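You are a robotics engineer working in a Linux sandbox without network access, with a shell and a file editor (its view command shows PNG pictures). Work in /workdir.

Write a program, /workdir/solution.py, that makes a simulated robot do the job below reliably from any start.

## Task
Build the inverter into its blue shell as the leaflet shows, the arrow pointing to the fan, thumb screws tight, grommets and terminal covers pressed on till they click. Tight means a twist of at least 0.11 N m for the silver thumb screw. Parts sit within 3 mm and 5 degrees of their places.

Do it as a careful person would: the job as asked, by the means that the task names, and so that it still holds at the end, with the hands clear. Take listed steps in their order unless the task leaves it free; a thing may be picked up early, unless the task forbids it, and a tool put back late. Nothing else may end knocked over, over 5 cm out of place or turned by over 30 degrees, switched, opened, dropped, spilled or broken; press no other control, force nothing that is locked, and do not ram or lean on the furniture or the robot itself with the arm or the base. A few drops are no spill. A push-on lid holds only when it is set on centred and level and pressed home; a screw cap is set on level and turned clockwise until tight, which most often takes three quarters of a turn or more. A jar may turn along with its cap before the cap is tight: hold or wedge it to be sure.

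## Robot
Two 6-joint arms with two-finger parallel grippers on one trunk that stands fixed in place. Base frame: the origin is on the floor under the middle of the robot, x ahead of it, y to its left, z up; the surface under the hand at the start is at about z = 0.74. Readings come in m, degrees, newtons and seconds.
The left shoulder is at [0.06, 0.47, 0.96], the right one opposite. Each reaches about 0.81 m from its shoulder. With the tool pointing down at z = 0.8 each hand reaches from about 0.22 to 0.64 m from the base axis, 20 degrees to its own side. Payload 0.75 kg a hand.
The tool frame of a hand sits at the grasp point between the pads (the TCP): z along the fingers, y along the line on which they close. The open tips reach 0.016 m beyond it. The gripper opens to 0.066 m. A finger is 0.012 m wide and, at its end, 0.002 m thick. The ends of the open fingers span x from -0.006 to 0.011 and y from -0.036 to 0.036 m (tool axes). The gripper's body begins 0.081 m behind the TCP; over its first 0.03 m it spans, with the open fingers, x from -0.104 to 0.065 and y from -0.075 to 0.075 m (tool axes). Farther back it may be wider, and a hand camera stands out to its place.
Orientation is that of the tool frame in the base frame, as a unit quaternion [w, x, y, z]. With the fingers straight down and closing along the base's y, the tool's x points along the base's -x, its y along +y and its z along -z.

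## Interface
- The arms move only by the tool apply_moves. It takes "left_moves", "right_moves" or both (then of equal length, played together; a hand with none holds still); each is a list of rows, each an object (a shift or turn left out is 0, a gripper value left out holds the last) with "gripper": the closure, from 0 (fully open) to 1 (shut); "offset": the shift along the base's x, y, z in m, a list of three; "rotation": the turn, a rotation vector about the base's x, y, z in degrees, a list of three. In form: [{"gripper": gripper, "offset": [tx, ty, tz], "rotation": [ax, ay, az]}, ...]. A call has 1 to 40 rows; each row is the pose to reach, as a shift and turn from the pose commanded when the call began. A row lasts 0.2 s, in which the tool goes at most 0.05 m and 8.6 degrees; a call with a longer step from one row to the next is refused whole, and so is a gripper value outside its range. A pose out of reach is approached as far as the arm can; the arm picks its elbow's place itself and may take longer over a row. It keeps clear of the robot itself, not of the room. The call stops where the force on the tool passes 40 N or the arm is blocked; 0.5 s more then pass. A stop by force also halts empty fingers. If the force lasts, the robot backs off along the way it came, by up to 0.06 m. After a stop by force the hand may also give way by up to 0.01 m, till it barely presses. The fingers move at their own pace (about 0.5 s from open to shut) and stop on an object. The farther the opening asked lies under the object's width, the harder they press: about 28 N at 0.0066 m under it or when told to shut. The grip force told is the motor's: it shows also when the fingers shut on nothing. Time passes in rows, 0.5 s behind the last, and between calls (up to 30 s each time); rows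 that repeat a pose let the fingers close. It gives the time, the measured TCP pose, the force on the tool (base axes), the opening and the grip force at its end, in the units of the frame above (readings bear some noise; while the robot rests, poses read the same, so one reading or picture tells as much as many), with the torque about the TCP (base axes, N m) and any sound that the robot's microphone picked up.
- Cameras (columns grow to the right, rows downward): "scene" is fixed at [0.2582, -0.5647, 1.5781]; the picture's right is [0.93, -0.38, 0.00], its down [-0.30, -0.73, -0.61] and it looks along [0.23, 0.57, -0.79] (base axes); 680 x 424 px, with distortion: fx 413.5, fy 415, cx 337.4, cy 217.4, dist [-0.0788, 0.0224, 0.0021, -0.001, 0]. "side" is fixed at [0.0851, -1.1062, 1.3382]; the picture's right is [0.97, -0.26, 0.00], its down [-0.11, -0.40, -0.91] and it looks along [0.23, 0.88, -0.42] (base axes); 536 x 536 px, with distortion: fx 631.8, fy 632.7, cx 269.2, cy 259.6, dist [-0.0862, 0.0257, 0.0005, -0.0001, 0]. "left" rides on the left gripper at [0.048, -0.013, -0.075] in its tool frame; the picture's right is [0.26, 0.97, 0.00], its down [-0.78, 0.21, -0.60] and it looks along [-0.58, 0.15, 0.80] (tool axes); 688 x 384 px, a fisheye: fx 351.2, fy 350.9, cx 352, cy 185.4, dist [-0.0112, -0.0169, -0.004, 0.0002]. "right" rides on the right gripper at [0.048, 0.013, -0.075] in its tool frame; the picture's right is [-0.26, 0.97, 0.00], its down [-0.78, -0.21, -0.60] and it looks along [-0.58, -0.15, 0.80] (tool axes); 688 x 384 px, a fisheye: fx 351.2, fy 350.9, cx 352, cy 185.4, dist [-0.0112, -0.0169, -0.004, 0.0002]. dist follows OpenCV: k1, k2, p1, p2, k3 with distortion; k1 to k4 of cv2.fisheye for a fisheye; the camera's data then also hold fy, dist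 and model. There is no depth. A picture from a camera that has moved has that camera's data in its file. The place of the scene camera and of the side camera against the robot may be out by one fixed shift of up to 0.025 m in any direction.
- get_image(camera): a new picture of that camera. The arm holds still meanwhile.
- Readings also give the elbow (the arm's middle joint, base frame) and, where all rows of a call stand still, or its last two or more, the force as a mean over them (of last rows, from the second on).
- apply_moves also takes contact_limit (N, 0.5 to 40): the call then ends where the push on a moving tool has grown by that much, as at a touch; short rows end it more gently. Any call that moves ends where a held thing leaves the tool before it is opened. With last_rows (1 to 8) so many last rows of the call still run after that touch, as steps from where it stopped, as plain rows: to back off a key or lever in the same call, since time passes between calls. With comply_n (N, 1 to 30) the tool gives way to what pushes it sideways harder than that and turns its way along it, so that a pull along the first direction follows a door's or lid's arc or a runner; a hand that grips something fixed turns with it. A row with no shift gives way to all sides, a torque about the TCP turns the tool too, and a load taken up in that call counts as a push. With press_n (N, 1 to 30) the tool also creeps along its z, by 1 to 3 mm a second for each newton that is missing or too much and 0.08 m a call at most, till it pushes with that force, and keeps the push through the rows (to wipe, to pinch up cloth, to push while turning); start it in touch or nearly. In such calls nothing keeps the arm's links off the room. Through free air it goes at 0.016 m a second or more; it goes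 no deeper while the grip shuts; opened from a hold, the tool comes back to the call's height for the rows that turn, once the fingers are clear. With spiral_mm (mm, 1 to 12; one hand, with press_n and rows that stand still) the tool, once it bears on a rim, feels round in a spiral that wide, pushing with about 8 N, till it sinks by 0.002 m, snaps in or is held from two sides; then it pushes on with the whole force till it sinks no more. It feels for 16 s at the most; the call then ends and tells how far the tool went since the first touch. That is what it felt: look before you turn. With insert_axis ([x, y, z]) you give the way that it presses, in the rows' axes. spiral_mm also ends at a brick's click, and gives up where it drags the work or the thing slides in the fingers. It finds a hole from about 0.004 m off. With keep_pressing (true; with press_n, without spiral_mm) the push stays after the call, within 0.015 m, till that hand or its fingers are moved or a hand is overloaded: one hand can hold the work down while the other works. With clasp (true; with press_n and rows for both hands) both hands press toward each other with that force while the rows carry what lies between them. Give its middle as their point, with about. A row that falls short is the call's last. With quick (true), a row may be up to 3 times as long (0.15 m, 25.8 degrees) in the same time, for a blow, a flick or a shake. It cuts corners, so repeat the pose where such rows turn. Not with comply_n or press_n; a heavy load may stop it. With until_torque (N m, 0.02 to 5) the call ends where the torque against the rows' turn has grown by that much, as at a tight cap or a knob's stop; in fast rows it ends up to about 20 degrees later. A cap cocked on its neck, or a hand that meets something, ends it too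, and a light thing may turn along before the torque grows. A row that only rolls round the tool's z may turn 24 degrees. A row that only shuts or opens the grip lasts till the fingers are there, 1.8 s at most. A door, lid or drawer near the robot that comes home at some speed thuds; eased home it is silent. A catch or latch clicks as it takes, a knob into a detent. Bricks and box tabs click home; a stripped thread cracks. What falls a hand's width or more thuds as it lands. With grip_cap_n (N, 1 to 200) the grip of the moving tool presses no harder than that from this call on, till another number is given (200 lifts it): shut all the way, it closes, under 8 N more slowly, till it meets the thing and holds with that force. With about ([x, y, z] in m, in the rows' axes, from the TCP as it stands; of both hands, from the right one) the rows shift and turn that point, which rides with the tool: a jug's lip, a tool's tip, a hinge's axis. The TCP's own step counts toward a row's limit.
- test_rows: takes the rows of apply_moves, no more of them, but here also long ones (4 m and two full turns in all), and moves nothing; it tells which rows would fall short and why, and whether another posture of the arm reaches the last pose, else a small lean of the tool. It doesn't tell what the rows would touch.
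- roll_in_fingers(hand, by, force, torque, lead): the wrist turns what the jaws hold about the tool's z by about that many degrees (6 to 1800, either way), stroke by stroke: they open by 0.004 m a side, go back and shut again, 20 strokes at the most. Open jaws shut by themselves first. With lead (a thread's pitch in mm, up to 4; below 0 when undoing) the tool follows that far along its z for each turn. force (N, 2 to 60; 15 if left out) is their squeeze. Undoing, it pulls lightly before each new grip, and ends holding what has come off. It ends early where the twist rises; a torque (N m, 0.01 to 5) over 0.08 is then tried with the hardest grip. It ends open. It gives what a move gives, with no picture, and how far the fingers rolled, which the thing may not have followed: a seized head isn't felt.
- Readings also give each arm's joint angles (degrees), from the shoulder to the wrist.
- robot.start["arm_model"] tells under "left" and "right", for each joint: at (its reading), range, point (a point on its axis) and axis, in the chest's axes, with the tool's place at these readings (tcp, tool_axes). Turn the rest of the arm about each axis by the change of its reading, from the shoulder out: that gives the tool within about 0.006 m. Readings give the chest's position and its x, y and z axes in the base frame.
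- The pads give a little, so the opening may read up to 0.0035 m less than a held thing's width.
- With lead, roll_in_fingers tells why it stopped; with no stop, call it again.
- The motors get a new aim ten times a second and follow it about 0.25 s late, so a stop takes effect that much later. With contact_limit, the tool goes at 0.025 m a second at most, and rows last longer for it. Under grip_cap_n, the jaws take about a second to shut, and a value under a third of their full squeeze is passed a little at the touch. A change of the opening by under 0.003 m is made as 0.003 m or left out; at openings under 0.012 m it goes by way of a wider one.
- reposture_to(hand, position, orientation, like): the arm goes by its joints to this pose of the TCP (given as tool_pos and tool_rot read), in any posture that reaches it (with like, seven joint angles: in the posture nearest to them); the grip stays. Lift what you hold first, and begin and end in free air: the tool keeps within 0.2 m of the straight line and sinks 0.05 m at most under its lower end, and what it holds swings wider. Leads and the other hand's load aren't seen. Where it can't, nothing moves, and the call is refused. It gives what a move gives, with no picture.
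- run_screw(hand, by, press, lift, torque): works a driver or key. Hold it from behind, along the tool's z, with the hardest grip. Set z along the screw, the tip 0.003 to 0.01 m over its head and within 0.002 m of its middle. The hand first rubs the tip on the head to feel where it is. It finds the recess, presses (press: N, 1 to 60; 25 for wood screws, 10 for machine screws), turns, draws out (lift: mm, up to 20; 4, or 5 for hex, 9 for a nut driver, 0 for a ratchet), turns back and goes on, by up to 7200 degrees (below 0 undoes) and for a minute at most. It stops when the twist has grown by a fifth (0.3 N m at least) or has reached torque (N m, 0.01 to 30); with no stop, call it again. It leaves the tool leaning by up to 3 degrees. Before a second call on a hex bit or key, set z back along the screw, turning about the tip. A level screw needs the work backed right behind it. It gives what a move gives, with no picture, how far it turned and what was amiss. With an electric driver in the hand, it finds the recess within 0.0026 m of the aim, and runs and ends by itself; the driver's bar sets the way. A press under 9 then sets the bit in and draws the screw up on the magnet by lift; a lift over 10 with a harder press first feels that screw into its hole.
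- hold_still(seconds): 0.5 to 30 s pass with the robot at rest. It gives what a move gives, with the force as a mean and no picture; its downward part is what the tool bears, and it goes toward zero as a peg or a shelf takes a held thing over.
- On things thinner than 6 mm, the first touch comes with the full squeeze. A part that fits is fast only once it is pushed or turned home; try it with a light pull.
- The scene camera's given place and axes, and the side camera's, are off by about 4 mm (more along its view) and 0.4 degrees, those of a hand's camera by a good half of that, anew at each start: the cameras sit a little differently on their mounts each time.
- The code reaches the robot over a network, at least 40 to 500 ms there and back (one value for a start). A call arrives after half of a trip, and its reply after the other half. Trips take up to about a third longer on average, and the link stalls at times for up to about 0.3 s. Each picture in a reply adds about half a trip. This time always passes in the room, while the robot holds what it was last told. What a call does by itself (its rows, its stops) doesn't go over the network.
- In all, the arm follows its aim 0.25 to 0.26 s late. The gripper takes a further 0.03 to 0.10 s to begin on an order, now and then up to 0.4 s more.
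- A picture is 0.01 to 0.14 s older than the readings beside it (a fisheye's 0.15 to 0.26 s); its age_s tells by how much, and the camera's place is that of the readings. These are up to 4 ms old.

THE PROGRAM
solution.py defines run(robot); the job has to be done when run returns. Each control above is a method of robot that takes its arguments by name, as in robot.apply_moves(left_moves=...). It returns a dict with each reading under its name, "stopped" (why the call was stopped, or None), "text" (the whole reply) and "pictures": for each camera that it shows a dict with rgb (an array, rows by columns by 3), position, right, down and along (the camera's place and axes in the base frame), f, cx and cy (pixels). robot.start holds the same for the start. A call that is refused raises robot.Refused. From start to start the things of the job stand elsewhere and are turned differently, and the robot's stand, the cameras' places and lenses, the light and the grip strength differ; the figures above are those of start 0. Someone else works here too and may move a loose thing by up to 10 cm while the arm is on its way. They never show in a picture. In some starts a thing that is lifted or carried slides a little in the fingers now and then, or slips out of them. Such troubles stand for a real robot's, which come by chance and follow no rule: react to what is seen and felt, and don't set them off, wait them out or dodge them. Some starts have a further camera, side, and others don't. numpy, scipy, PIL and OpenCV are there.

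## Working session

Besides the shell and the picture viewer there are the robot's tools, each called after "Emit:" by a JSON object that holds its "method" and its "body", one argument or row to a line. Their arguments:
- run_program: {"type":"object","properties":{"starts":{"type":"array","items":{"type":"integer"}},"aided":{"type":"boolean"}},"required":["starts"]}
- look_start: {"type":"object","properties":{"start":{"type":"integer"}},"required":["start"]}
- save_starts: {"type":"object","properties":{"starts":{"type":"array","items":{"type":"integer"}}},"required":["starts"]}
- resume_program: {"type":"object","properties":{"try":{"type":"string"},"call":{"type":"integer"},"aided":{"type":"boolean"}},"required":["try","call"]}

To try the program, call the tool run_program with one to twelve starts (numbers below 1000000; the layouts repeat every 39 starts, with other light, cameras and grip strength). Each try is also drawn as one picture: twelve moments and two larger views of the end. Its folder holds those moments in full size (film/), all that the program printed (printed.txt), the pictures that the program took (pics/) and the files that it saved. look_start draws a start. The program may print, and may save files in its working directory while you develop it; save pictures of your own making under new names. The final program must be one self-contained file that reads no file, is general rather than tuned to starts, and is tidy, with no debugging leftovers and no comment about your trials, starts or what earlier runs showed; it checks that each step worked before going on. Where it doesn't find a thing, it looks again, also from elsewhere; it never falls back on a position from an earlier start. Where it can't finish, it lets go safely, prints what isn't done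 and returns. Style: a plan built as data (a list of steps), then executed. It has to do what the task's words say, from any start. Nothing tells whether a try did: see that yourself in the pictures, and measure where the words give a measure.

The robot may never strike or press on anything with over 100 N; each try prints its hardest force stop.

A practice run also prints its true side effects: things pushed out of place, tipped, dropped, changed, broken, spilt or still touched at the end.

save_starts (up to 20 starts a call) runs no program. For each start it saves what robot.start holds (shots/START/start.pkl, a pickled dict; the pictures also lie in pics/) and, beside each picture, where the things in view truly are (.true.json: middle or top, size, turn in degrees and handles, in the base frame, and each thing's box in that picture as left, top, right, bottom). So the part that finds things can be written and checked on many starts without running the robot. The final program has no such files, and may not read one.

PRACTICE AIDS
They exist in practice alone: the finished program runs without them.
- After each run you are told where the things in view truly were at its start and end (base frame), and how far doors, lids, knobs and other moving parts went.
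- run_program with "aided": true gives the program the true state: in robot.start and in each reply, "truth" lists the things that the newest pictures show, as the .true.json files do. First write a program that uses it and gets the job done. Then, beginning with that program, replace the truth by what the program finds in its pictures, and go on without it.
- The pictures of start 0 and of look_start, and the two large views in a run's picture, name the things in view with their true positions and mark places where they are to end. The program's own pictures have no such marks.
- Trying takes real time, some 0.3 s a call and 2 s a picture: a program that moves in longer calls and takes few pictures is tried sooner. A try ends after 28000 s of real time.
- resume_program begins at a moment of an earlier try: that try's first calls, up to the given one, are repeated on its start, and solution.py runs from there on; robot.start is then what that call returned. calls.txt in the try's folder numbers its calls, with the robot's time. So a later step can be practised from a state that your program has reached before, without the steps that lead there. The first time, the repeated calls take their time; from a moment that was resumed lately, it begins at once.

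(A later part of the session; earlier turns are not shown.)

```bash
cd /workdir; cat src/f_arm.py src/g_world.py src/h_arm.py
```

```text
# ---------------------------------------------------------------- the arms

UPPER_ARM, FOREARM, WRIST = np.hypot(0.3, 0.06), 0.3, 0.2
CROOK = np.degrees(np.arctan2(0.06, 0.3))
JOINT_RANGE = np.array([[-60, -90, 14, -150, 8, -163], [120, 66, 165, 150, 118, 163]])
POINTING_DOWN = turn(Y, 180)


class Chain:
    """The geometry of one arm. Joints are in degrees: waist, shoulder, elbow, forearm roll, pitch, roll."""

    def __init__(self, side):
        self.sense = 1 if side == "right" else -1
        self.shoulder = np.array([0.06, -0.47 * self.sense, 0.96])

    def links(self, q):
        """The frames just after each joint, and last the tool's."""
        frames = [pose(self.shoulder) @ turn(Z, self.sense * q[0])]
        for length, axis, angle in ((0, Y, q[1] + CROOK), (UPPER_ARM, Y, q[2] - CROOK), (FOREARM, Z, self.sense * q[3]),
                                    (0, Y, q[4]), (0, Z, self.sense * q[5]), (WRIST, Z, 0)):
            frames.append(frames[-1] @ shift(z=length) @ turn(axis, angle))
        return frames

    def forward(self, q):
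        return self.links(q)[-1]

    def jacobian(self, q):
        """The tool's shift (m) and turn (radians) in base axes for each degree of each joint."""
        *frames, tool = self.links(q)
        axes = np.array([T[:3, 1] if k in (1, 2, 4) else self.sense * T[:3, 2] for k, T in enumerate(frames)])
        arms = tool[:3, 3] - np.array([T[:3, 3] for T in frames])
        return np.radians(np.c_[np.cross(axes, arms), axes].T)

    def inverse(self, T):
        """The joints for a pose, or for each of many; NaN where it is out of reach."""
        x, y, z = np.moveaxis(T[..., :3, 3] - WRIST * T[..., :3, 2] - self.shoulder, -1, 0)
        span = np.sqrt(x * x + y * y + z * z)
        span = np.where((span > 0.1) & (span < UPPER_ARM + FOREARM), span, np.nan)
        waist = np.arctan2(y, x)
        lean = np.arctan2(np.hypot(x, y), z) - np.arccos((UPPER_ARM ** 2 + span ** 2 - FOREARM ** 2) / (2 * UPPER_ARM * span))
        bend = np.pi - np.arccos((UPPER_ARM ** 2 + FOREARM ** 2 - span ** 2) / (2 * UPPER_ARM * FOREARM))
        rx, ry, rz = np.moveaxis(T[..., :3, :3], (-2, -1), (0, 1))
        rx, ry = np.cos(waist) * rx + np.sin(waist) * ry, np.cos(waist) * ry - np.sin(waist) * rx
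        rx, rz = np.cos(lean + bend) * rx - np.sin(lean + bend) * rz, np.cos(lean + bend) * rz + np.sin(lean + bend) * rx
        q = np.degrees(np.stack([self.sense * waist, lean, bend, self.sense * np.arctan2(ry[2], rx[2]),
                                 np.arccos(np.clip(rz[2], -1, 1)), self.sense * np.arctan2(rz[1], -rz[0])], -1))
        q += (0, -CROOK, CROOK, 0, 0, 0)
        return np.where(((q >= JOINT_RANGE[0]) & (q <= JOINT_RANGE[1])).all(axis=-1, keepdims=True), q, np.nan)


def lag(chain, q):
    """By how many degrees weight leaves each joint off its aim, and by how many friction holds it back."""
    _, shoulder, elbow, wrist, _, _, tool = (np.hypot(*(T[:2, 3] - chain.shoulder[:2])) for T in chain.links(q))
    upper, fore, hand = elbow - shoulder, wrist - elbow, tool - wrist
    return (np.array([0, 0.27 + 3.15 * upper + 2.25 * fore + 0.6 * hand, 1.3 * fore - 0.1, 0, 0, 0]),
            np.array([0.19, 0.6 + 1.7 * upper + 0.95 * fore + 0.6 * hand, 0.38 + 0.35 * fore, 0.29, 0.32, 0.27]))


# ---------------------------------------------------------------- what is known of where things are

class Belief:
    """The joint covariance of the errors of all frames (an extended Kalman filter)."""

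    def __init__(self):
        self.frames, self.P = [], np.zeros((0, 0))

    def learn(self, slope, before, change, after):
        """Take in that a twist with this slope and the covariance `before` was found to be `change`, within `after`."""
        gain = self.P @ slope.T @ np.linalg.inv(before)
        self.P = self.P - gain @ (before - after) @ gain.T
        self.P = (self.P + self.P.T) / 2
        for frame, step in zip(self.frames, (gain @ change).reshape(-1, 6)):
            frame.correct(step)


class Frame:
    """An uncertain pose `T` in a parent frame, or in the base frame. Its error is a twist in its own axes."""

    def __init__(self, belief, parent, T, spread):
        self.belief, self.parent, self.T = belief, parent, T
        self.slot = slice(len(belief.P), len(belief.P) + 6)
        belief.frames.append(self)
        belief.P = block_diag(belief.P, spread)

    @property
    def pose(self):
        return self.parent.pose @ self.T if self.parent else self.T

    def slope(self, against=None):
        """How the errors of all frames show in this one's pose, or in its pose against another frame."""
        H = adjoint(inv(self.T)) @ self.parent.slope() if self.parent else np.zeros((6, len(self.belief.P)))
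        H[:, self.slot] += np.eye(6)
        return H - adjoint(inv(self.pose) @ against.pose) @ against.slope() if against else H

    def spread(self, against=None):
        H = self.slope(against)
        return H @ self.belief.P @ H.T

    def correct(self, step):
        self.T = self.T @ untwist(step)

    def loosen(self, spread, kept=1.0):
        """Let the frame have moved by `spread`, keeping only a share of its earlier error."""
        P = self.belief.P
        P[self.slot] *= kept
        P[:, self.slot] *= kept
        P[self.slot, self.slot] += spread

    def put(self, parent, T, spread):
        self.parent, self.T = parent, T
        self.loosen(spread, 0.0)

    def attach(self, parent):
        """From now on ride with another frame."""
        A = np.eye(len(self.belief.P))
        A[self.slot] = self.slope(parent)
        self.belief.P = A @ self.belief.P @ A.T
        self.T = inv(parent.pose) @ self.pose if parent else self.pose
        self.parent = parent


class Joints(Frame):
    """The tool's pose by the joints' readings `q`, each of which is off by an unknown `offset`."""

    def __init__(self, belief, chain, q):
        super().__init__(belief, None, None, np.diag(np.array([1.0, 0.5, 0.7, 2.5, 1.2, 2.5]) ** 2))
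        self.chain, self.q, self.offset = chain, q, np.zeros(6)

    @property
    def pose(self):
        return self.chain.forward(self.q + self.offset)

    def slope(self, against=None):
        H = np.zeros((6, len(self.belief.P)))
        H[:, self.slot] = adjoint(pose(R=self.pose[:3, :3].T)) @ self.chain.jacobian(self.q + self.offset)
        return H

    def correct(self, step):
        self.offset = self.offset + step


class Thing(Frame):
    """`rest` tells how a thing lies while it is loose, `seat` where in the case it has been built in. With neither it is lost."""

    def __init__(self, belief, kind):
        super().__init__(belief, None, shift(z=-1), doubt(0, 0))
        self.kind, self.shape, self.name = kind, kind.shape, kind.name
        self.rest = self.seat = self.last_seen = None
        self.watched = True

    @property
    def middle(self):
        return apply(self.pose, self.shape.middle)

    def leeway(self, mm, degrees):
        """A covariance in the thing's own axes from spreads along and about the base's axes."""
        spread = carried(pose(R=self.pose[:3, :3].T), doubt(mm, degrees))
        if self.kind.small:
            spread[5], spread[:, 5] = 0, 0
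        return spread

    def play(self):
        """How far a touch may have shifted the thing."""
        if self.parent:
            return self.leeway(1.5, 2)
        return self.leeway([6, 6, 0], [0, 0, 10 if self.kind.small else 3])

    def lie(self, T, rest, mm, degrees):
        """Take the thing to rest about here, give or take a shift on the bench and a turn about the vertical."""
        self.parent, self.T, self.rest = None, T, rest
        self.loosen(self.leeway([mm, mm, rest.rise], [rest.lean, rest.lean, degrees]), 0.0)

    def lose(self):
        self.last_seen = self.middle
        self.put(None, shift(z=-1), doubt(0, 0))
        self.rest = self.seat = None

    def respin(self, S):
        """Turn the thing's frame by a turn under which it looks the same."""
        P, A = self.belief.P, adjoint(inv(S))
        P[self.slot] = A @ P[self.slot]
        P[:, self.slot] = P[:, self.slot] @ A.T
        self.T = self.T @ S


def measure(view, frame, shape, hidden_by=(), least=0.4, floor=doubt(0.15, 0.12), jolt=None):
    """Fit a shape where its frame is believed to be, and learn from the fit if that is a good one.

    `jolt` is a covariance by which the frame may have moved unnoticed. Returns the fit, and whether it was believed.
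    """
    view.T = view.frame.pose
    guess, slope = frame.pose, frame.slope(view.frame)
    spread = slope @ frame.belief.P @ slope.T + floor
    points = shape.corners[::max(1, len(shape.corners) // 24)]

    def fit_within(spread):
        sway = np.sqrt([np.trace(carried(shift(*-p), spread)[:3, :3]) for p in points])
        pixels = np.median(sway * view.f[0] / np.linalg.norm(apply(guess, points) - view.T[:3, 3], axis=1))
        return fit_shape(view, shape, guess, spread, [r for r in (40, 28, 20, 14, 10) if r < 2.5 * pixels] + [6, 4, 2, 2], hidden_by)

    fit = fit_within(spread)
    if jolt is not None and fit.cover < 0.8:
        other = fit_within(spread + jolt)
        if other.cover > max(least, fit.cover + 0.12) and other.seen > 0.7 * fit.seen:
            frame.loosen(jolt)
            fit, spread = other, spread + jolt
    change = twist(inv(guess) @ fit.T)
    believed = fit.cover >= least and fit.seen >= 12 and change @ np.linalg.solve(spread, change) < 30
    if believed:
        frame.belief.learn(slope, spread, change, fit.spread)
        view.T = view.frame.pose
    return fit, believed


# ---------------------------------------------------------------- driving an arm

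STIFFNESS = np.array([2.4, 4.6, 4.0, 0.7, 2.3, 0.15])  # N m for each degree
JUMP = np.array([0.18, 0.2, 0.3, 0.25, 0.45, 0.35])  # degrees by which each joint slips as it breaks free
CHANCE = np.random.default_rng(0)


class Arm:
    """One arm. `q` is where its joints are read, `aim` where they were told to go, `tool` where the fingers truly are."""

    def __init__(self, robot, side, belief):
        self.robot, self.side, self.chain = robot, side, Chain(side)
        self.joints = Joints(belief, self.chain, np.delete(robot.start[side + "_joint angles"], 2))
        self.tool = Frame(belief, self.joints, np.eye(4), doubt(0.8, 0.3))
        self.read(robot.start)
        mount = inv(self.chain.forward(self.q)) @ View(robot.start["pictures"][side]).T
        self.camera = Frame(belief, self.tool, mount, doubt([2.5, 2.5, 4.0], 0.25))
        self.aim, self.aim_known = self.q.copy(), False
        self.bias, self.drag = np.zeros(6), np.zeros(6)
        self.load, self.greys = None, []

    @property
    def q(self):
        return self.joints.q

    def read(self, reply):
        self.reply = reply
        self.gap = reply[self.side + "_finger_gap"] / MM
        self.force = np.array(reply[self.side + "_contact_force"])
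        w, x, y, z = reply[self.side + "_tool_rot"]
        self.note(pose(reply[self.side + "_tool_pos"], Rotation.from_quat([x, y, z, w]).as_matrix()),
                  np.delete(reply[self.side + "_joint angles"], 2))

    def note(self, T, q):
        """Take in the tool's pose as read. What the offsets leave unexplained fades as the posture changes."""
        for _ in range(2):
            J = self.chain.jacobian(q) / np.array([1e-4] * 3 + [1e-3] * 3)[:, None]
            now = self.chain.forward(q)
            miss = np.r_[(T - now)[:3, 3] / 1e-4, now[:3, :3] @ twist(inv(now) @ T)[3:] / 1e-3]
            q = q + np.linalg.solve(J.T @ J + np.eye(6) / 0.1 ** 2, J.T @ miss)
        moved = norm((q - self.q) * (1, 1, 1, 0.5, 0.5, 0.3))
        kept = np.exp(-moved / 40)
        self.tool.T = untwist(kept * twist(self.tool.T))
        self.tool.loosen((1 - kept ** 2) * doubt(0.9, 0.35) + min(1.0, moved) * doubt(0.12, 0.05), kept)
        self.joints.q = q

    def joints_for_all(self, poses):
        """The readings at which the fingers truly have each of these poses; NaN where they cannot."""
        return self.chain.inverse(poses @ inv(self.tool.T)) - self.joints.offset

    def joints_for(self, T):
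        q = self.joints_for_all(T)
        return None if np.isnan(q[0]) else q

    def pose_at(self, q):
        return self.chain.forward(q + self.joints.offset) @ self.tool.T

    # ---- moving

    def lead(self, q, strain):
        """The aim that holds joints at q against weight, with a share of each one's friction (-1 to 1) taken up."""
        sag, friction = lag(self.chain, q)
        return q - sag - self.bias + (friction + self.drag) * strain

    def aims_for(self, path):
        """The aims that take the joints along a path, and leave them at its end with no strain."""
        aims, q, strain = [], self.q, np.zeros(6)
        for goal in path:
            strain, q = np.clip(strain + (goal - q) / 0.1, -1, 1), goal
            aims.append(self.lead(goal, strain))
        return aims + [aims[-1], self.lead(q, 0)]

    def rows_for(self, aims):
        first, rows = self.chain.forward(self.aim), []
        for T in map(self.chain.forward, aims):
            rows.append({"offset": (T - first)[:3, 3].tolist(), "rotation": np.degrees(twist(T @ inv(first))[3:]).tolist()})
        return rows

    def play(self, aims, gap=None, **options):
        """Send joint aims as rows, splitting those that are too long. Returns why the call was stopped, if it was."""
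        steps = []
        for a, b in zip([self.aim] + list(aims), aims):
            metres, degrees = gap_between(self.chain.forward(a), self.chain.forward(b))
            rows = max(metres / 0.046, degrees / 8.0) if (a - b)[:5].any() else abs(a - b)[5] / 22.0
            steps += list(np.linspace(a, b, 2 + int(rows))[1:])
        while steps:
            now, steps = steps[:40], steps[40:]
            rows = self.rows_for(now)
            if gap is not None:
                rows = [dict(row, gripper=float(np.clip(1 - gap / FINGER_TRAVEL, 0, 1))) for row in rows]
            self.read(self.robot.apply_moves(**{self.side + "_moves": rows}, **options))
            self.aim = np.array(now[-1])
            if self.reply["stopped"]:
                self.lose_aim()
                return self.reply["stopped"]
        return None

    def lose_aim(self):
        self.aim, self.aim_known = self.lead(self.q, 0), False

    def steer(self, path, gap=None, free=True):
        """Take the joints along a path. In free air, what they fall short by is allowed for from then on."""
        start = self.q
        stopped = self.play(self.aims_for(path), gap)
        if free and not stopped:
            late = path[-1] - ([start] + list(path))[len(path) // 2]
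            sure = (np.abs(late) > 0.3) & (late * (path[-1] - start) > 0)
            miss = self.q - path[-1]
            self.bias += np.where(sure, np.where(np.abs(miss) > 0.4, 0.8, 0.35) * miss, 0)
        return stopped

    def line(self, goal, pace=0.025):
        """Joints along the straight line to a pose, slowing towards its end. None where the line leaves the reach."""
        start = self.tool.pose
        metres, degrees = gap_between(start, goal)
        whole = left = max(metres, degrees * 4 * MM, 0.1 * MM)
        path = [self.q]
        while left > 0 and path[-1] is not None:
            left = max(0.0, left - np.clip(0.45 * left, 0.8 * MM, pace))
            path.append(self.joints_for(blend(start, goal, 1 - left / whole)))
        return None if path[-1] is None else path[1:]

    def glide(self, goal, gap=None, pace=0.025, free=True):
        path = self.line(goal, pace)
        if path is None:
            raise Trouble("a move is out of the %s arm's reach" % self.side)
        return self.steer(path, gap, free)

    def leverage(self, spot):
        """The twist of a frame on the tool for each degree of each joint, and the joint that best moves it along its z."""
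        J = adjoint(inv(self.tool.T @ spot)) @ self.joints.slope()[:, self.joints.slot]
        return J, max((0, 1, 2, 4), key=lambda j: abs(unit(J[:3, j])[2]))

    def nudge(self, step):
        """Move joints by a little, and learn from how far they got."""
        goal, way = self.q + step, np.sign(step)
        count = int(np.clip(np.abs(step).max() / 0.25, 1, 5))
        self.play([self.lead(q, way) for q in np.linspace(self.q, goal, count + 1)[1:]] + [self.lead(goal, way), self.lead(goal, 0)])
        miss = np.clip(self.q - goal, -1, 1) * np.abs(way)
        self.bias += 0.35 * miss
        self.drag = np.clip(self.drag - 0.25 * miss * way, -0.15, 0.8)

    def settle(self, goal, spot, slack, short=0.0, tries=10):
        """Bring a frame on the tool to `short` above its goal, on the arc by which `advance` goes there.

        `slack` is the miss that will do, in mm and degrees. Joints slip by jumps, so this takes some tries.
        Returns the miss that is left, in units of the slack.
        """
        scale = np.r_[np.array(slack[:3]) * MM, np.radians(slack[3:])]
        for k in range(tries + 1):
            J, joint = self.leverage(spot)
            slide = np.eye(6) - np.outer(J[:, joint] / J[2, joint] * (1, 1, 0, 1, 1, 1), np.eye(6)[2]) * (short > 0)
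            miss = (slide @ twist(inv(self.tool.pose @ spot) @ goal) + (0, 0, short, 0, 0, 0)) / scale
            if np.abs(miss).max() < 1 + 0.1 * k or k == tries:
                return np.abs(miss).max()
            J = slide @ J / scale[:, None]
            moving = CHANCE.random((3000, 6)) < 0.5
            A = J * moving[:, None]
            steps = np.linalg.solve(A.transpose(0, 2, 1) @ A + 0.3 * np.eye(6), (miss @ A)[..., None])[..., 0]
            steps += moving * CHANCE.normal(size=steps.shape) * JUMP * CHANCE.random((len(steps), 1))
            steps[np.abs(steps) < 0.7 * JUMP] = 0
            cost = ((miss - steps @ J.T) ** 2).sum(axis=1) + (steps != 0) @ (0.2 * JUMP * np.linalg.norm(J, axis=0)) ** 2
            self.nudge(steps[np.argmin(cost + 0.3 * (steps ** 2).sum(axis=1) + 1e3 * ~steps.any(axis=1))])

    def advance(self, spot, distance):
        """Move a frame on the tool down its z by one joint alone, which keeps it truest."""
        J, joint = self.leverage(spot)
        self.play(self.aims_for(np.linspace(self.q, self.q - np.eye(6)[joint] * distance / J[2, joint], 4)[1:]))

    def swing_to(self, q):
        """Go to joints through free air by an absolute order, after which the aim is known."""
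        aim = self.lead(q, np.clip((q - self.q) / 0.5, -1, 1))
        T = self.chain.forward(aim)
        x, y, z, w = Rotation.from_matrix(T[:3, :3]).as_quat()
        self.read(self.robot.reposture_to(hand=self.side, position=T[:3, 3].tolist(), orientation=[w, x, y, z],
                                          like=np.insert(aim, 2, 0).tolist()))
        self.aim, self.aim_known = aim, True

    def grip(self, gap, **options):
        """Open or shut the fingers to a gap in mm."""
        self.play([self.aim] * 2, gap, **options)

    def yielding(self, force, point):
        """By how many degrees the aims must lead the joints for a force (base axes) at a point of the tool (tool axes)."""
        J = np.degrees(self.chain.jacobian(self.q + self.joints.offset))
        return J.T @ np.r_[force, np.cross(self.tool.pose[:3, :3] @ point, force)] / STIFFNESS

    # ---- seeing

    def take(self, picture):
        """A picture of this hand's camera, placed as well as is known, with the fingers masked."""
        view = View(picture, self.greys)
        view.arm, view.reply, view.q = self, self.reply, self.q
        view.frame, view.T = self.camera, self.camera.pose
        width, height = view.size
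        rays = view.rays(np.stack(np.meshgrid(np.arange(1, width, 3), np.arange(1, height, 3)), -1))
        own = self.camera.T
        hidden = (fingers(round(self.gap * 2) / 2).cast(own[:3, 3], rays @ own[:3, :3].T)[1] >= 0) | (rays[:, 2] < 0.5)
        hidden = cv2.resize(hidden.reshape((height + 1) // 3, -1).astype(np.uint8), (width, height), interpolation=cv2.INTER_NEAREST)
        view.clear = 1 - cv2.dilate(hidden, np.ones((5, 5), np.uint8))
        return view

    def look(self):
        return self.take(self.robot.get_image(camera=self.side)["pictures"][self.side])

    def sight_fingers(self, picture):
        """Find how the camera sits on the hand from the open fingers in its picture."""
        view = View(picture)
        view.frame = self.camera
        return measure(view, self.tool, fingers(round(self.gap * 2) / 2), floor=doubt(0.1, 0.1), least=0.3)
```

```bash
cd /workdir; cat src/i_cell.py src/j_find.py src/l_ways.py
```

```text
# ---------------------------------------------------------------- the robot at its bench

EASY = np.array([30, 10, 80, 0, 80, 0])
PARKED = np.array([8, -14, 121, 0, 73, 0])
SLIP = carried(pose(PINCH), doubt([2.5, 0.3, 2.5], [1, 8, 1]))  # how a held part may slide, in the tool frame
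GAZES = np.array([turn(Z, b) @ turn(Y, 180 - s) @ turn(Z, r) for s in (8, 20, 32, 44) for b in range(0, 360, 20) for r in range(0, 360, 20)])


def hand(gap):
    return [(fingers(round(gap)), np.eye(4)), (HAND_BODY, np.eye(4))]


def room(pieces, T, scenery, far=0.01):
    """How far the pieces (shapes and their poses in a frame at T) keep from the scenery, up to `far`."""
    for (shape, own), (other, there) in itertools.product(pieces, scenery):
        if far > -0.01:
            far = min(far, separation(shape, T @ own, other, there, max(far, 0.0)))
    return far


def headroom(pieces, T):
    """How far the pieces keep above the bench."""
    return min(apply(T @ own, shape.corners)[:, 2].min() for shape, own in pieces) - TABLE


def effort(arm, T):
    """How much harder than at ease it is for an arm to work at each of many tool poses; infinite where it cannot."""
    _, _, elbow, twisted, pitch, roll = np.moveaxis(arm.joints_for_all(T), -1, 0)
    over = np.maximum(0, [(48 - elbow) / 20, (elbow - 145) / 15, (35 - pitch) / 18, (pitch - 105) / 12,
                          (abs(twisted) - 45) / 45, (abs(roll) - 130) / 25])
    motor = T[..., :3, :] @ (-0.11, 0, -0.116, 1)
    on_deck = (motor[..., 0] < 0.22) & (motor[..., 2] < 0.885)
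    return np.where((elbow > 22) & (T[..., 2, 2] < -0.35) & ~on_deck, (over ** 2).sum(axis=0), np.inf)


def spaced(arm, stops):
    """Joints in steps of one row along straight runs between the stops, easing off at both ends."""
    stops = np.array(stops)
    fine = np.vstack([np.linspace(a, b, 8, endpoint=False) for a, b in zip(stops, stops[1:])] + [stops[-1]])
    poses = [arm.chain.forward(q) for q in fine]
    rows = np.cumsum([0] + [max(np.divide(gap_between(a, b), (0.035, 7.0))) + 1e-6 for a, b in zip(poses, poses[1:])])
    marks = np.linspace(0, rows[-1], int(rows[-1]) + 2)[1:]
    marks = np.r_[marks[0] / 3, marks[:-1], marks[-1] - marks[0] * np.array([0.45, 0.15, 0])]
    return list(np.array([np.interp(marks, rows, column) for column in fine.T]).T)


class Cell:
    """The arms, the things, and the ways of the hands between them."""

    def __init__(self, robot):
        self.robot, self.belief, self.things = robot, Belief(), []
        self.bench = Frame(self.belief, None, np.eye(4), doubt(0, 0))
        self.arms = [Arm(robot, side, self.belief) for side in ("left", "right")]
        self.bounds = []

    def add(self, kind):
        self.things.append(Thing(self.belief, kind))
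        return self.things[-1]

    def all(self, kind):
        return [t for t in self.things if t.kind is kind]

    def one(self, kind):
        return self.all(kind)[0]

    def other(self, arm):
        return self.arms[arm is self.arms[0]]

    def riders(self, thing):
        """A thing and all that is built into it."""
        return [thing] + [r for t in self.things if t.parent is thing for r in self.riders(t)]

    def scenery(self, without=()):
        """The shapes and poses of all that a hand may run into."""
        return [(t.shape, t.pose) for t in self.things if t not in without] + self.bounds[1:] + [(DECK, np.eye(4))]

    # ---- looking

    def observe(self, arm, *doubted):
        """Take a picture and measure the things near the hand in it. The load and the `doubted` may have shifted."""
        view = arm.look()
        self.measure_in(view, self.things, doubted)
        return view

    def measure_in(self, view, things, doubted=()):
        eye, load = view.frame.pose[:3, 3], view.arm.load
        view.fits, view.missed = {}, {}
        for thing in sorted(things, key=lambda t: (t is not load, t not in doubted, -t.shape.radius)):
            ray, size = thing.middle - eye, thing.shape.radius
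            if thing.watched and norm(ray) < 0.3 + size and angle_between(ray, view.T[:3, 2]) < 60 + np.degrees(size / norm(ray)):
                jolt = carried(inv(thing.T), SLIP) if thing is load else thing.play() if thing in doubted else None
                fit, believed = measure(view, thing, thing.shape, self.screening(thing, eye), thing.kind.least, jolt=jolt)
                (view.fits if believed else view.missed)[thing] = fit

    def screening(self, thing, eye):
        """The things that may stand between the eye and this one."""
        ray, screens = thing.middle - eye, []
        for other in self.things:
            to = other.middle - eye
            aside = norm(to - ray * np.clip(to @ ray / (ray @ ray), 0, 1))
            if other is not thing and other.watched and aside < other.shape.radius + thing.shape.radius:
                screens.append((other.shape, other.pose))
        return screens

    def look_at(self, target, distance, *doubted, unlike=None, arms=None):
        """Observe a point from the easiest free place; with `unlike`, from another side than in that picture."""
        options = []
        for arm in arms or self.arms:
            eyes = pose(target) @ GAZES @ shift(z=-distance)
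            T = eyes @ turn(X, -10) @ inv(arm.camera.T)
            q = arm.joints_for_all(T)
            cost = effort(arm, T) + (np.arccos(-GAZES[:, 2, 2]) / 0.44) ** 2 + (((q - arm.q) / (200, 200, 200, 90, 200, 200)) ** 2).sum(axis=1)
            cost += (arm.load is not None) * 1e3 + (self.bounds == []) * 1e3 * np.maximum(0, T[:, 0, 3] - 0.57)
            if unlike is not None:
                cost += 4 * np.maximum(0, 1 - np.linalg.norm(eyes[:, :3, 3] - unlike.T[:3, 3], axis=1) / (0.7 * distance))
            options += [(cost[k], arm, T[k]) for k in np.argsort(cost)[:150] if cost[k] < 100]
        for _, arm, T in sorted(options, key=lambda option: option[0]):
            if room(hand(FINGER_TRAVEL), T, self.scenery(), 0.02) > 0.015:
                self.travel(arm, T, None if arm.load else FINGER_TRAVEL)
                return self.observe(arm, *doubted)
        raise Trouble("there is no place to look from")

    # ---- moving

    def route(self, arm, goal, gap):
        """Joints by which the hand and its load get to a goal through free air."""
        other = self.other(arm)
        scenery = self.scenery(self.riders(arm.load) if arm.load else ()) + [(shape, other.tool.pose) for shape, _ in hand(other.gap)]
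        pieces = hand(max(gap, arm.gap)) + ([(arm.load.shape, arm.load.T)] if arm.load else [])

        def room_at(q):
            T = arm.pose_at(q)
            return room(pieces, T, scenery, min(0.02, headroom(pieces, T)))

        def raised(q, height):
            T = arm.pose_at(q)
            inward = unit((arm.chain.shoulder - T[:3, 3]) * (1, 1, 0))
            tries = (arm.joints_for(pose(height * (Z + k * inward)) @ T) for k in (0, 0.4, 0.8, -0.6))
            return next((r for r in tries if r is not None and room_at(r) > min(0.012, room_at(q))), q)

        start, best = arm.q, (-1.0, None)
        ends = room_at(start), room_at(goal)
        tops = [arm.pose_at(q)[2, 3] for q in (start, goal)]
        for level, via in [(z, []) for z in (0, 0.83, 0.86, 0.89, 0.93, 0.98)] + [(z, [EASY]) for z in (0.9, 1.0)]:
            stops = [raised(q, level - z) if level > z + 0.01 else q for q, z in zip((start, goal), tops)]
            between = [np.r_[(start + goal)[0] / 2, q[1:3] - 15, q[3:5], (start + goal)[5] / 2] for q in via]
            path = spaced(arm, [start, stops[0]] + between + [stops[1], goal])
            worst = 1.0
            for k, q in enumerate(path[:-1]):
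                need = min(0.015, ends[0] + 0.002 * k, ends[1] + 0.002 * (len(path) - 2 - k)) - MM
                worst = min(worst, room_at(q) - need)
                if worst < best[0]:
                    break
            if worst >= 0:
                return path
            best = max(best, (worst, path), key=lambda pair: pair[0])
        if best[0] < -0.008:
            raise Trouble("the %s hand has no free way" % arm.side)
        return best[1]

    def travel(self, arm, T, gap=None):
        """Take a hand to a pose, round all that is known to be in the way."""
        goal = arm.joints_for(T)
        if goal is None:
            raise Trouble("a place is out of the %s arm's reach" % arm.side)
        if self.other(arm).load is None:
            self.park(self.other(arm))
        self.go(arm, goal, gap)

    def go(self, arm, goal, gap=None):
        if not arm.aim_known:
            arm.swing_to(arm.q)
        stopped = arm.steer(self.route(arm, goal, gap or arm.gap), gap)
        if stopped:
            raise Trouble("the %s hand was stopped on its way: %s" % (arm.side, stopped))

    def park(self, arm):
        if np.abs(arm.q - PARKED)[:5].max() > 5:
            self.go(arm, np.r_[PARKED[:5], arm.q[5] / 2])


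# ---------------------------------------------------------------- finding things in pictures

Match = namedtuple("Match", "score gain T rest")
TELLING = ("yellow", "red", "copper", "brass")


class Chart:
    """A grid on a level of the base frame, onto which pictures are laid as if seen from above."""

    def __init__(self, centre, half, step):
        self.step = step
        x, y = (c + step * np.arange(-round(h / step), round(h / step) + 1) for c, h in zip(centre, np.ones(2) * half))
        self.points = np.stack([*np.meshgrid(x, y, indexing="ij"), np.full((len(x), len(y)), centre[2])], -1).astype(np.float32)

    def cells(self, points):
        return (points[..., :2] - self.points[0, 0, :2]) / self.step

    def lay(self, view, hidden=(), rim=3 * MM):
        """A picture's colours on the grid, and what each is worth: less from afar, nothing where a `hidden` shape covers or shades it."""
        eye = view.T[:3, 3]
        uv = view.project(self.points)
        height = eye[2] - self.points[0, 0, 2]
        covered = np.zeros(uv.shape[:2], np.uint8)
        for shape, T in hidden:
            for solid in shape.solids:
                corners = apply(T, solid.corners)
                rays = np.vstack([corners, corners * (1, 1, 0) + TABLE * Z]) - eye
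                shadow = self.cells(eye - rays * height / np.minimum(rays[:, 2:], -0.03))
                cv2.fillConvexPoly(covered, cv2.convexHull(shadow[:, ::-1].round().astype(np.int32)), 1)
        covered = cv2.dilate(covered, np.ones((2 * round(rim / self.step) + 1,) * 2))
        worth = view.sample(view.clear, uv) * (1 - covered) * (height ** 2 / ((self.points - eye) ** 2).sum(axis=-1)) ** 2
        return view.sample(view.colour, uv), np.float32(worth)

    def blur(self, image, width):
        return cv2.GaussianBlur(image, (0, 0), width / self.step)

    def evidence(self, paint, colour, worth):
        """For (1) or against (-1) a paint in each cell. Bare metal shows by its gleam against its own shadow."""
        if paint != "silver":
            like = likeness(paint, colour)
            return like - (1 - like) * (0.25 + 0.75 * likeness("bench", colour))
        bright, usable = colour.mean(axis=-1), (worth > 0) * likeness(paint, colour) + np.float32(1e-4)
        around = self.blur(bright * usable, 4 * MM) / self.blur(usable, 4 * MM) + 0.05
        return np.tanh((bright / around - 0.95) / 0.08) * usable

    def share(self, views, paint, hidden=()):
        """How much of each cell has a paint, over all pictures."""
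        total = weight = np.float32(0)
        for view in views:
            colour, worth = self.lay(view, hidden)
            if worth.max() > 0.05:
                total = total + worth * (np.abs(self.evidence(paint, colour, worth)) if paint == "silver" else likeness(paint, colour))
                weight = weight + worth
        return total / (weight + 0.05) + np.zeros(self.points.shape[:2], np.float32)

    def peaks(self, image, apart, count):
        """The places of the highest values."""
        image, found = image.copy(), []
        for _ in range(count):
            i, j = np.unravel_index(image.argmax(), image.shape)
            if image[i, j] > 0.05:
                found.append(self.points[i, j].astype(float))
                cv2.circle(image, (int(j), int(i)), round(apart / self.step), 0, -1)
        return found


def match(views, shape, rests, at, hidden=()):
    """The resting pose near a point in which a shape best explains the best few pictures, or None."""
    step = float(np.clip(shape.radius / 18, 0.8 * MM, 5 * MM))
    margin = round((0.45 * shape.radius + 4 * MM) / step)
    chart = Chart(at, 1.25 * shape.radius + margin * step, step)
    inner = (slice(margin, -margin),) * 2
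    laid = [(view, *chart.lay(view, hidden, 0)) for view in views if norm(view.T[:3, 3] - at) < 0.45]
    laid = [(view.T[:3, 3], worth, {p: np.float32(worth * chart.evidence(p, colour, worth)) for p in set(shape.paints) - {"", "any"}})
            for view, colour, worth in sorted(laid, key=lambda one: -one[2][inner].sum())[:3]]
    points, best = chart.points[inner], None
    for rest in rests if laid else ():
        for T in spins(np.eye(4), rest.turns):
            T = shift(at[0], at[1], TABLE) @ T @ rest.T
            T[:2, 3] += at[:2] - apply(T, shape.middle)[:2]
            gain, most = 0, 0
            for eye, worth, evidence in laid:
                solid = shape.cast(apply(inv(T), eye), unit(points.reshape(-1, 3) - eye) @ T[:3, :3])[1]
                paints = shape.paints[solid].reshape(points.shape[:2])
                stencils = {p: np.float32(paints == p) * (3 if p in TELLING and p != shape.paints[0] else 1) for p in evidence}
                own = sum(cv2.matchTemplate(evidence[p], stencils[p], cv2.TM_CCORR) for p in evidence)
                gain = gain + (own + 3 * cv2.dilate(own, np.ones((2 * round(1.6 * MM / step) + 1,) * 2))) / 4
                most = most + cv2.matchTemplate(worth + np.float32(0.05), sum(stencils.values()), cv2.TM_CCORR)
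            i, j = np.unravel_index(gain.argmax(), gain.shape)
            if best is None or gain[i, j] * step ** 2 > best.gain:
                best = Match(gain[i, j] / most[i, j], gain[i, j] * step ** 2, shift((i - margin) * step, (j - margin) * step) @ T, rest)
    return best


def search(views, kind, centre, half, hidden=(), count=1):
    """The best matches for a kind of thing within an area, the best first."""
    size = kind.shape.radius
    chart = Chart(np.r_[centre[:2], TABLE + apply(kind.rests[0].T, kind.shape.middle)[2]], half, np.clip(size / 8, 1.5 * MM, 6 * MM))
    share = chart.blur(chart.share(views, kind.shape.paints[0], hidden), size / 8)
    share = chart.blur(cv2.morphologyEx(share, cv2.MORPH_OPEN, np.ones((1 + round(7 * MM / chart.step),) * 2)), size / 3)
    found = [match(views, kind.shape, kind.rests, p, hidden) for p in chart.peaks(share, 1.2 * size, count + 1 + 4 * (size < 0.03))]
    return sorted((m for m in found if m), key=lambda m: -m.gain * max(m.score, 0))


def largest_patch(mask):
    count, labels, stats, _ = cv2.connectedComponentsWithStats(np.uint8(mask))
    return labels == 1 + stats[1:, cv2.CC_STAT_AREA].argmax() if count > 1 else None


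def find_bounds(views):
    """Where the bench ends, as a flat shape of what lies round it, and where the leaflet stands; each with its pose."""
    chart = Chart((0.52, 0, TABLE), (0.38, 0.75), 4 * MM)
    top = largest_patch(cv2.morphologyEx(np.uint8(chart.share(views, "bench") > 0.5), cv2.MORPH_OPEN, np.ones((4, 4))))
    if top is None:
        raise Trouble("the bench is not to be seen")
    x, y = (np.where(top, chart.points[..., k], np.nan) / MM for k in (0, 1))
    near = np.percentile(np.nanmin(x[:, top.any(axis=0)], axis=0), 25)
    rows = y[top.any(axis=1)][3:90]
    right, left = np.percentile(np.nanmin(rows, axis=1), 8), np.percentile(np.nanmax(rows, axis=1), 85)
    bounds = [(Shape([box(*sides, (-1, 0), "any") for sides in (
        ((0, near), (-900, 900)), ((0, 1000), (-900, right)), ((0, 1000), (left, 900)))], 20.0), shift(z=TABLE))]
    paper = (chart.share(views, "paper", bounds) > 0.4) & (chart.points[..., 0] > near * MM + 0.3)
    paper = largest_patch(cv2.morphologyEx(np.uint8(paper), cv2.MORPH_CLOSE, np.ones((5, 5))))
    if paper is not None and paper.sum() > 100:
        corners = cv2.approxPolyDP(cv2.convexHull(chart.points[paper][:, :2].copy()), 0.012, True)[:, 0]
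        sides = [(a, b) for a, b in zip(corners, np.roll(corners, -1, axis=0)) if abs(wrap(heading(b - a) + 90)) < 30]
        for a, b in sorted(sides, key=lambda side: -norm(side[1] - side[0]))[:1]:
            bounds.append((leaflet(), flat(*(a + b) / 2, heading(b - a) + 90)))
    return bounds


# ---------------------------------------------------------------- choosing grasps, and sites at which to change them

Entry = namedtuple("Entry", "heights hover lead slack")  # where a part may catch on its way in, and how true its `lead` must be there
Site = namedtuple("Site", "T fee host entry rest")  # T: a part's pose there; fee: the cost of a stop there on the way
Leg = namedtuple("Leg", "thing arm grasp pick site place")  # pick, place: the part's poses, spun to suit the grasp
FLAT_ENTRY = Entry((0.0,), 0.03, np.eye(4), (3, 3, 1.2, 1.5, 1.5, 8))
SCREW_TIP, SCREW_SLACK = shift(z=-0.0175), (0.35, 0.35, 1.2, 1.5, 1.5, 9)


class Floor(Chart):
    """How much free bench there is round each spot."""

    def __init__(self, scenery):
        super().__init__((0.52, 0, TABLE), (0.42, 0.7), 2 * MM)
        free = np.pad(np.ones(np.subtract(self.points.shape[:2], 2), np.uint8), 1)
        for shape, T in scenery:
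            for solid in shape.solids:
                cv2.fillConvexPoly(free, cv2.convexHull(self.cells(apply(T, solid.corners))[:, ::-1].round().astype(np.int32)), 0)
        self.room = cv2.distanceTransform(free, cv2.DIST_L2, 5) * self.step

    def clearance(self, shape, poses):
        """How far a shape keeps from all else in each of many poses."""
        found = []
        for some in np.array_split(poses, 1 + len(poses) // 1000):
            cells = self.cells(shape.footprint @ some[:, :2, :3].transpose(0, 2, 1) + some[:, None, :2, 3]) + 0.5
            found.append(self.room.ravel()[np.ravel_multi_index(cells.astype(int).T, self.room.shape, "clip")].min(axis=0))
        return np.concatenate(found)


def level_poses(xs, ys, yaws):
    poses = np.tile([flat(0, 0, yaw) for yaw in yaws], (len(xs), len(ys), 1, 1, 1))
    poses[..., 0, 3], poses[..., 1, 3] = xs[:, None, None], ys[:, None]
    return poses.reshape(-1, 4, 4)


def reach_costs(cell, grasps, poses):
    """What it costs to work at each pose of a part, for each arm and each grasp."""
    tools = poses[..., None, :, :] @ np.array([g.T for g in grasps])
    tools[..., 2, 3] += 0.025
    leaning = (np.arccos(np.clip(-tools[..., 2, 2], -1, 1)) / 1.0) ** 2 + np.array([g.cost for g in grasps]) / 2
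    return np.stack([effort(arm, tools) + leaning for arm in cell.arms], axis=-2)


def steepness(grasp):
    return round(angle_between(grasp.T[:3, 2], -Z))


def crowding(grasp, at, scenery, out=0.025 * Z):
    """The cost of what stands near the open hand on a part at a pose, and on its ways from there; infinite if it touches."""
    T, (jaws, body) = at @ grasp.T, hand(grasp.opening)
    least = 0.006
    for away in (0 * Z, out / 3, out, -0.008 * T[:3, 2], -0.02 * T[:3, 2], -0.04 * T[:3, 2]):
        least = room([jaws], pose(away) @ T, scenery, least)
        if least < 0.0005:
            return np.inf
    behind = room([body], T, scenery, 0.012)
    return np.inf if behind < 0 else ((0.006 - least) / 0.005) ** 2 + ((0.012 - behind) / 0.012) ** 2


def roomy(kind, seat):
    """Where the open hand must have room on a part that is built in. The liner is let go with the fingers nearly shut."""
    return shift(z=0.03) @ seat if kind is LINER else seat


def resting_sites(cell, things):
    """Where a part may be put down for a while: on the free bench, and a screw in the strip."""
    kind, sites = things[0].kind, []
    moving = cell.riders(things[0]) if len(things) == 1 else ()
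    floor = Floor(cell.scenery(moving) + cell.bounds)
    tipped = kind.small and kind is not SCREW and any(t.rest.lying for t in things)
    for rest in [] if kind in (FAN, OUTLET) else kind.rests[:1 + tipped]:
        yaws = [0] if rest.turns == 1 else range(0, 360 if rest.lying else 360 // kind.sides, 30)
        apart = 0.035 if rest.lying else 0.025
        poses = level_poses(np.arange(0.225, 0.66, apart), np.arange(-0.4, 0.41, apart), yaws) @ rest.T
        sites += [Site(T, 2 + max(0, 1 - free / 0.05) + rest.lying, cell.bench, FLAT_ENTRY, rest)
                  for T, free in zip(poses, floor.clearance(kind.shape, poses)) if free > 0.012]
    for x, radius in STRIP_HOLES if kind is SCREW else ():
        height = 0.0215 if radius < 3 else 0.0185
        T = cell.one(STRIP).pose @ shift(x * MM, 0, height)
        if all(norm((t.pose - T)[:2, 3]) > 0.012 for t in cell.things if t.kind.small):
            sites.append(Site(T, 1 if radius < 3 else 2.5, cell.one(STRIP), Entry((0.0315 - height,), 0.02, SCREW_TIP, SCREW_SLACK), kind.rests[1]))
    return sites


class Relay:
    """The ways by which the hands may get one of some like parts from where it lies to other sites, in one leg or more.

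    `cost` has a row for each pose at each site, the parts' own sites first, and a column for each arm and grasp.
    """

    def __init__(self, cell, things, sites, steepest=90, rough=False):
        self.cell, self.things, self.kind = cell, things, things[0].kind
        self.sites = [Site(t.pose, np.inf, None, None, t.rest) for t in things] + sites
        self.grasps, self.vetted = self.kind.rough_grasps if rough else self.kind.grasps, set()
        like = {lying: self.kind.alike(np.eye(4), lying) for lying in (False, True)}
        poses = [site.T @ like[bool(site.rest and site.rest.lying)] for site in self.sites]
        counts = [len(p) for p in poses]
        self.poses, self.first = np.vstack(poses), np.cumsum([0] + counts[:-1])
        self.site = np.repeat(np.arange(len(counts)), counts)
        self.fees = np.array([site.fee for site in self.sites])
        cost = reach_costs(cell, self.grasps, self.poses)
        for k, grasp in enumerate(self.grasps):
            corners = apply(grasp.T, np.vstack([shape.hull for shape, _ in hand(grasp.opening)]))
            cost[(self.poses[:, 2, :3] @ corners.T).min(axis=1) + self.poses[:, 2, 3] < TABLE - 0.0006, :, k] = np.inf
            if steepness(grasp) > steepest:
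                cost[np.repeat([site.rest is None for site in self.sites], counts), :, k] = np.inf
        self.cost = cost

    def vet(self, row, k):
        """Count in what stands in the way of a grasp at a row's pose. Tells whether that had not been done yet."""
        if (row, k) in self.vetted:
            return False
        self.vetted.add((row, k))
        index, at = self.site[row], self.poses[row]
        site, thing = self.sites[index], self.things[min(index, len(self.things) - 1)]
        scenery = self.cell.scenery(self.cell.riders(thing) if site.host is None or len(self.things) == 1 else ())
        at, out = (roomy(self.kind, at), at[:3, 2]) if site.rest is None else (at, Z)
        self.cost[row, :, k] += crowding(self.grasps[k], at, scenery, self.kind.rise * out)
        return True

    def spread(self):
        """The least costs of getting a part to each row and into each grasp, and whence it comes in each case."""
        cost = self.cost.reshape(len(self.poses), -1)
        at = np.where(np.arange(len(self.sites)) < len(self.things), 0.0, np.inf)
        for _ in range(4):
            taking = at[self.site, None] + cost
            source, held = taking.argmin(axis=0), taking.min(axis=0)
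            leaving = held + cost
            column, arrived = leaving.argmin(axis=1), leaving.min(axis=1)
            at = np.minimum(at, np.minimum.reduceat(arrived, self.first) + self.fees)
        return arrived, column, held, source

    def holds(self, vetted):
        """What it costs to have a part in each arm's hand in each grasp."""
        for row, k in np.argwhere(np.isfinite(self.cost[self.site < len(self.things)]).any(axis=1)) if vetted else ():
            self.vet(row, k)
        return self.spread()[2].reshape(2, -1)

    def way(self, prices):
        """The cost and the legs of the best way to a site, given a price for ending at each."""
        prices = np.r_[np.full(len(self.things), np.inf), prices][self.site]
        for _ in range(1500):
            arrived, column, _, source = self.spread()
            row = (arrived + prices).argmin()
            total, legs = (arrived + prices)[row], []
            while np.isfinite(total) and (not legs or self.site[legs[0][0]] >= len(self.things)):
                if legs:
                    rows = np.flatnonzero(self.site == self.site[legs[0][0]])
                    row = rows[arrived[rows].argmin()]
                legs.insert(0, (source[column[row]], row, *divmod(column[row], len(self.grasps))))
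            if not any([self.vet(row, k) for start, end, _, k in legs for row in (start, end)]):
                return total, [Leg(self.things[self.site[legs[0][0]]], self.cell.arms[arm], self.grasps[k], self.poses[start],
                                   self.sites[self.site[end]], self.poses[end]) for start, end, arm, k in legs]
        return np.inf, []
```

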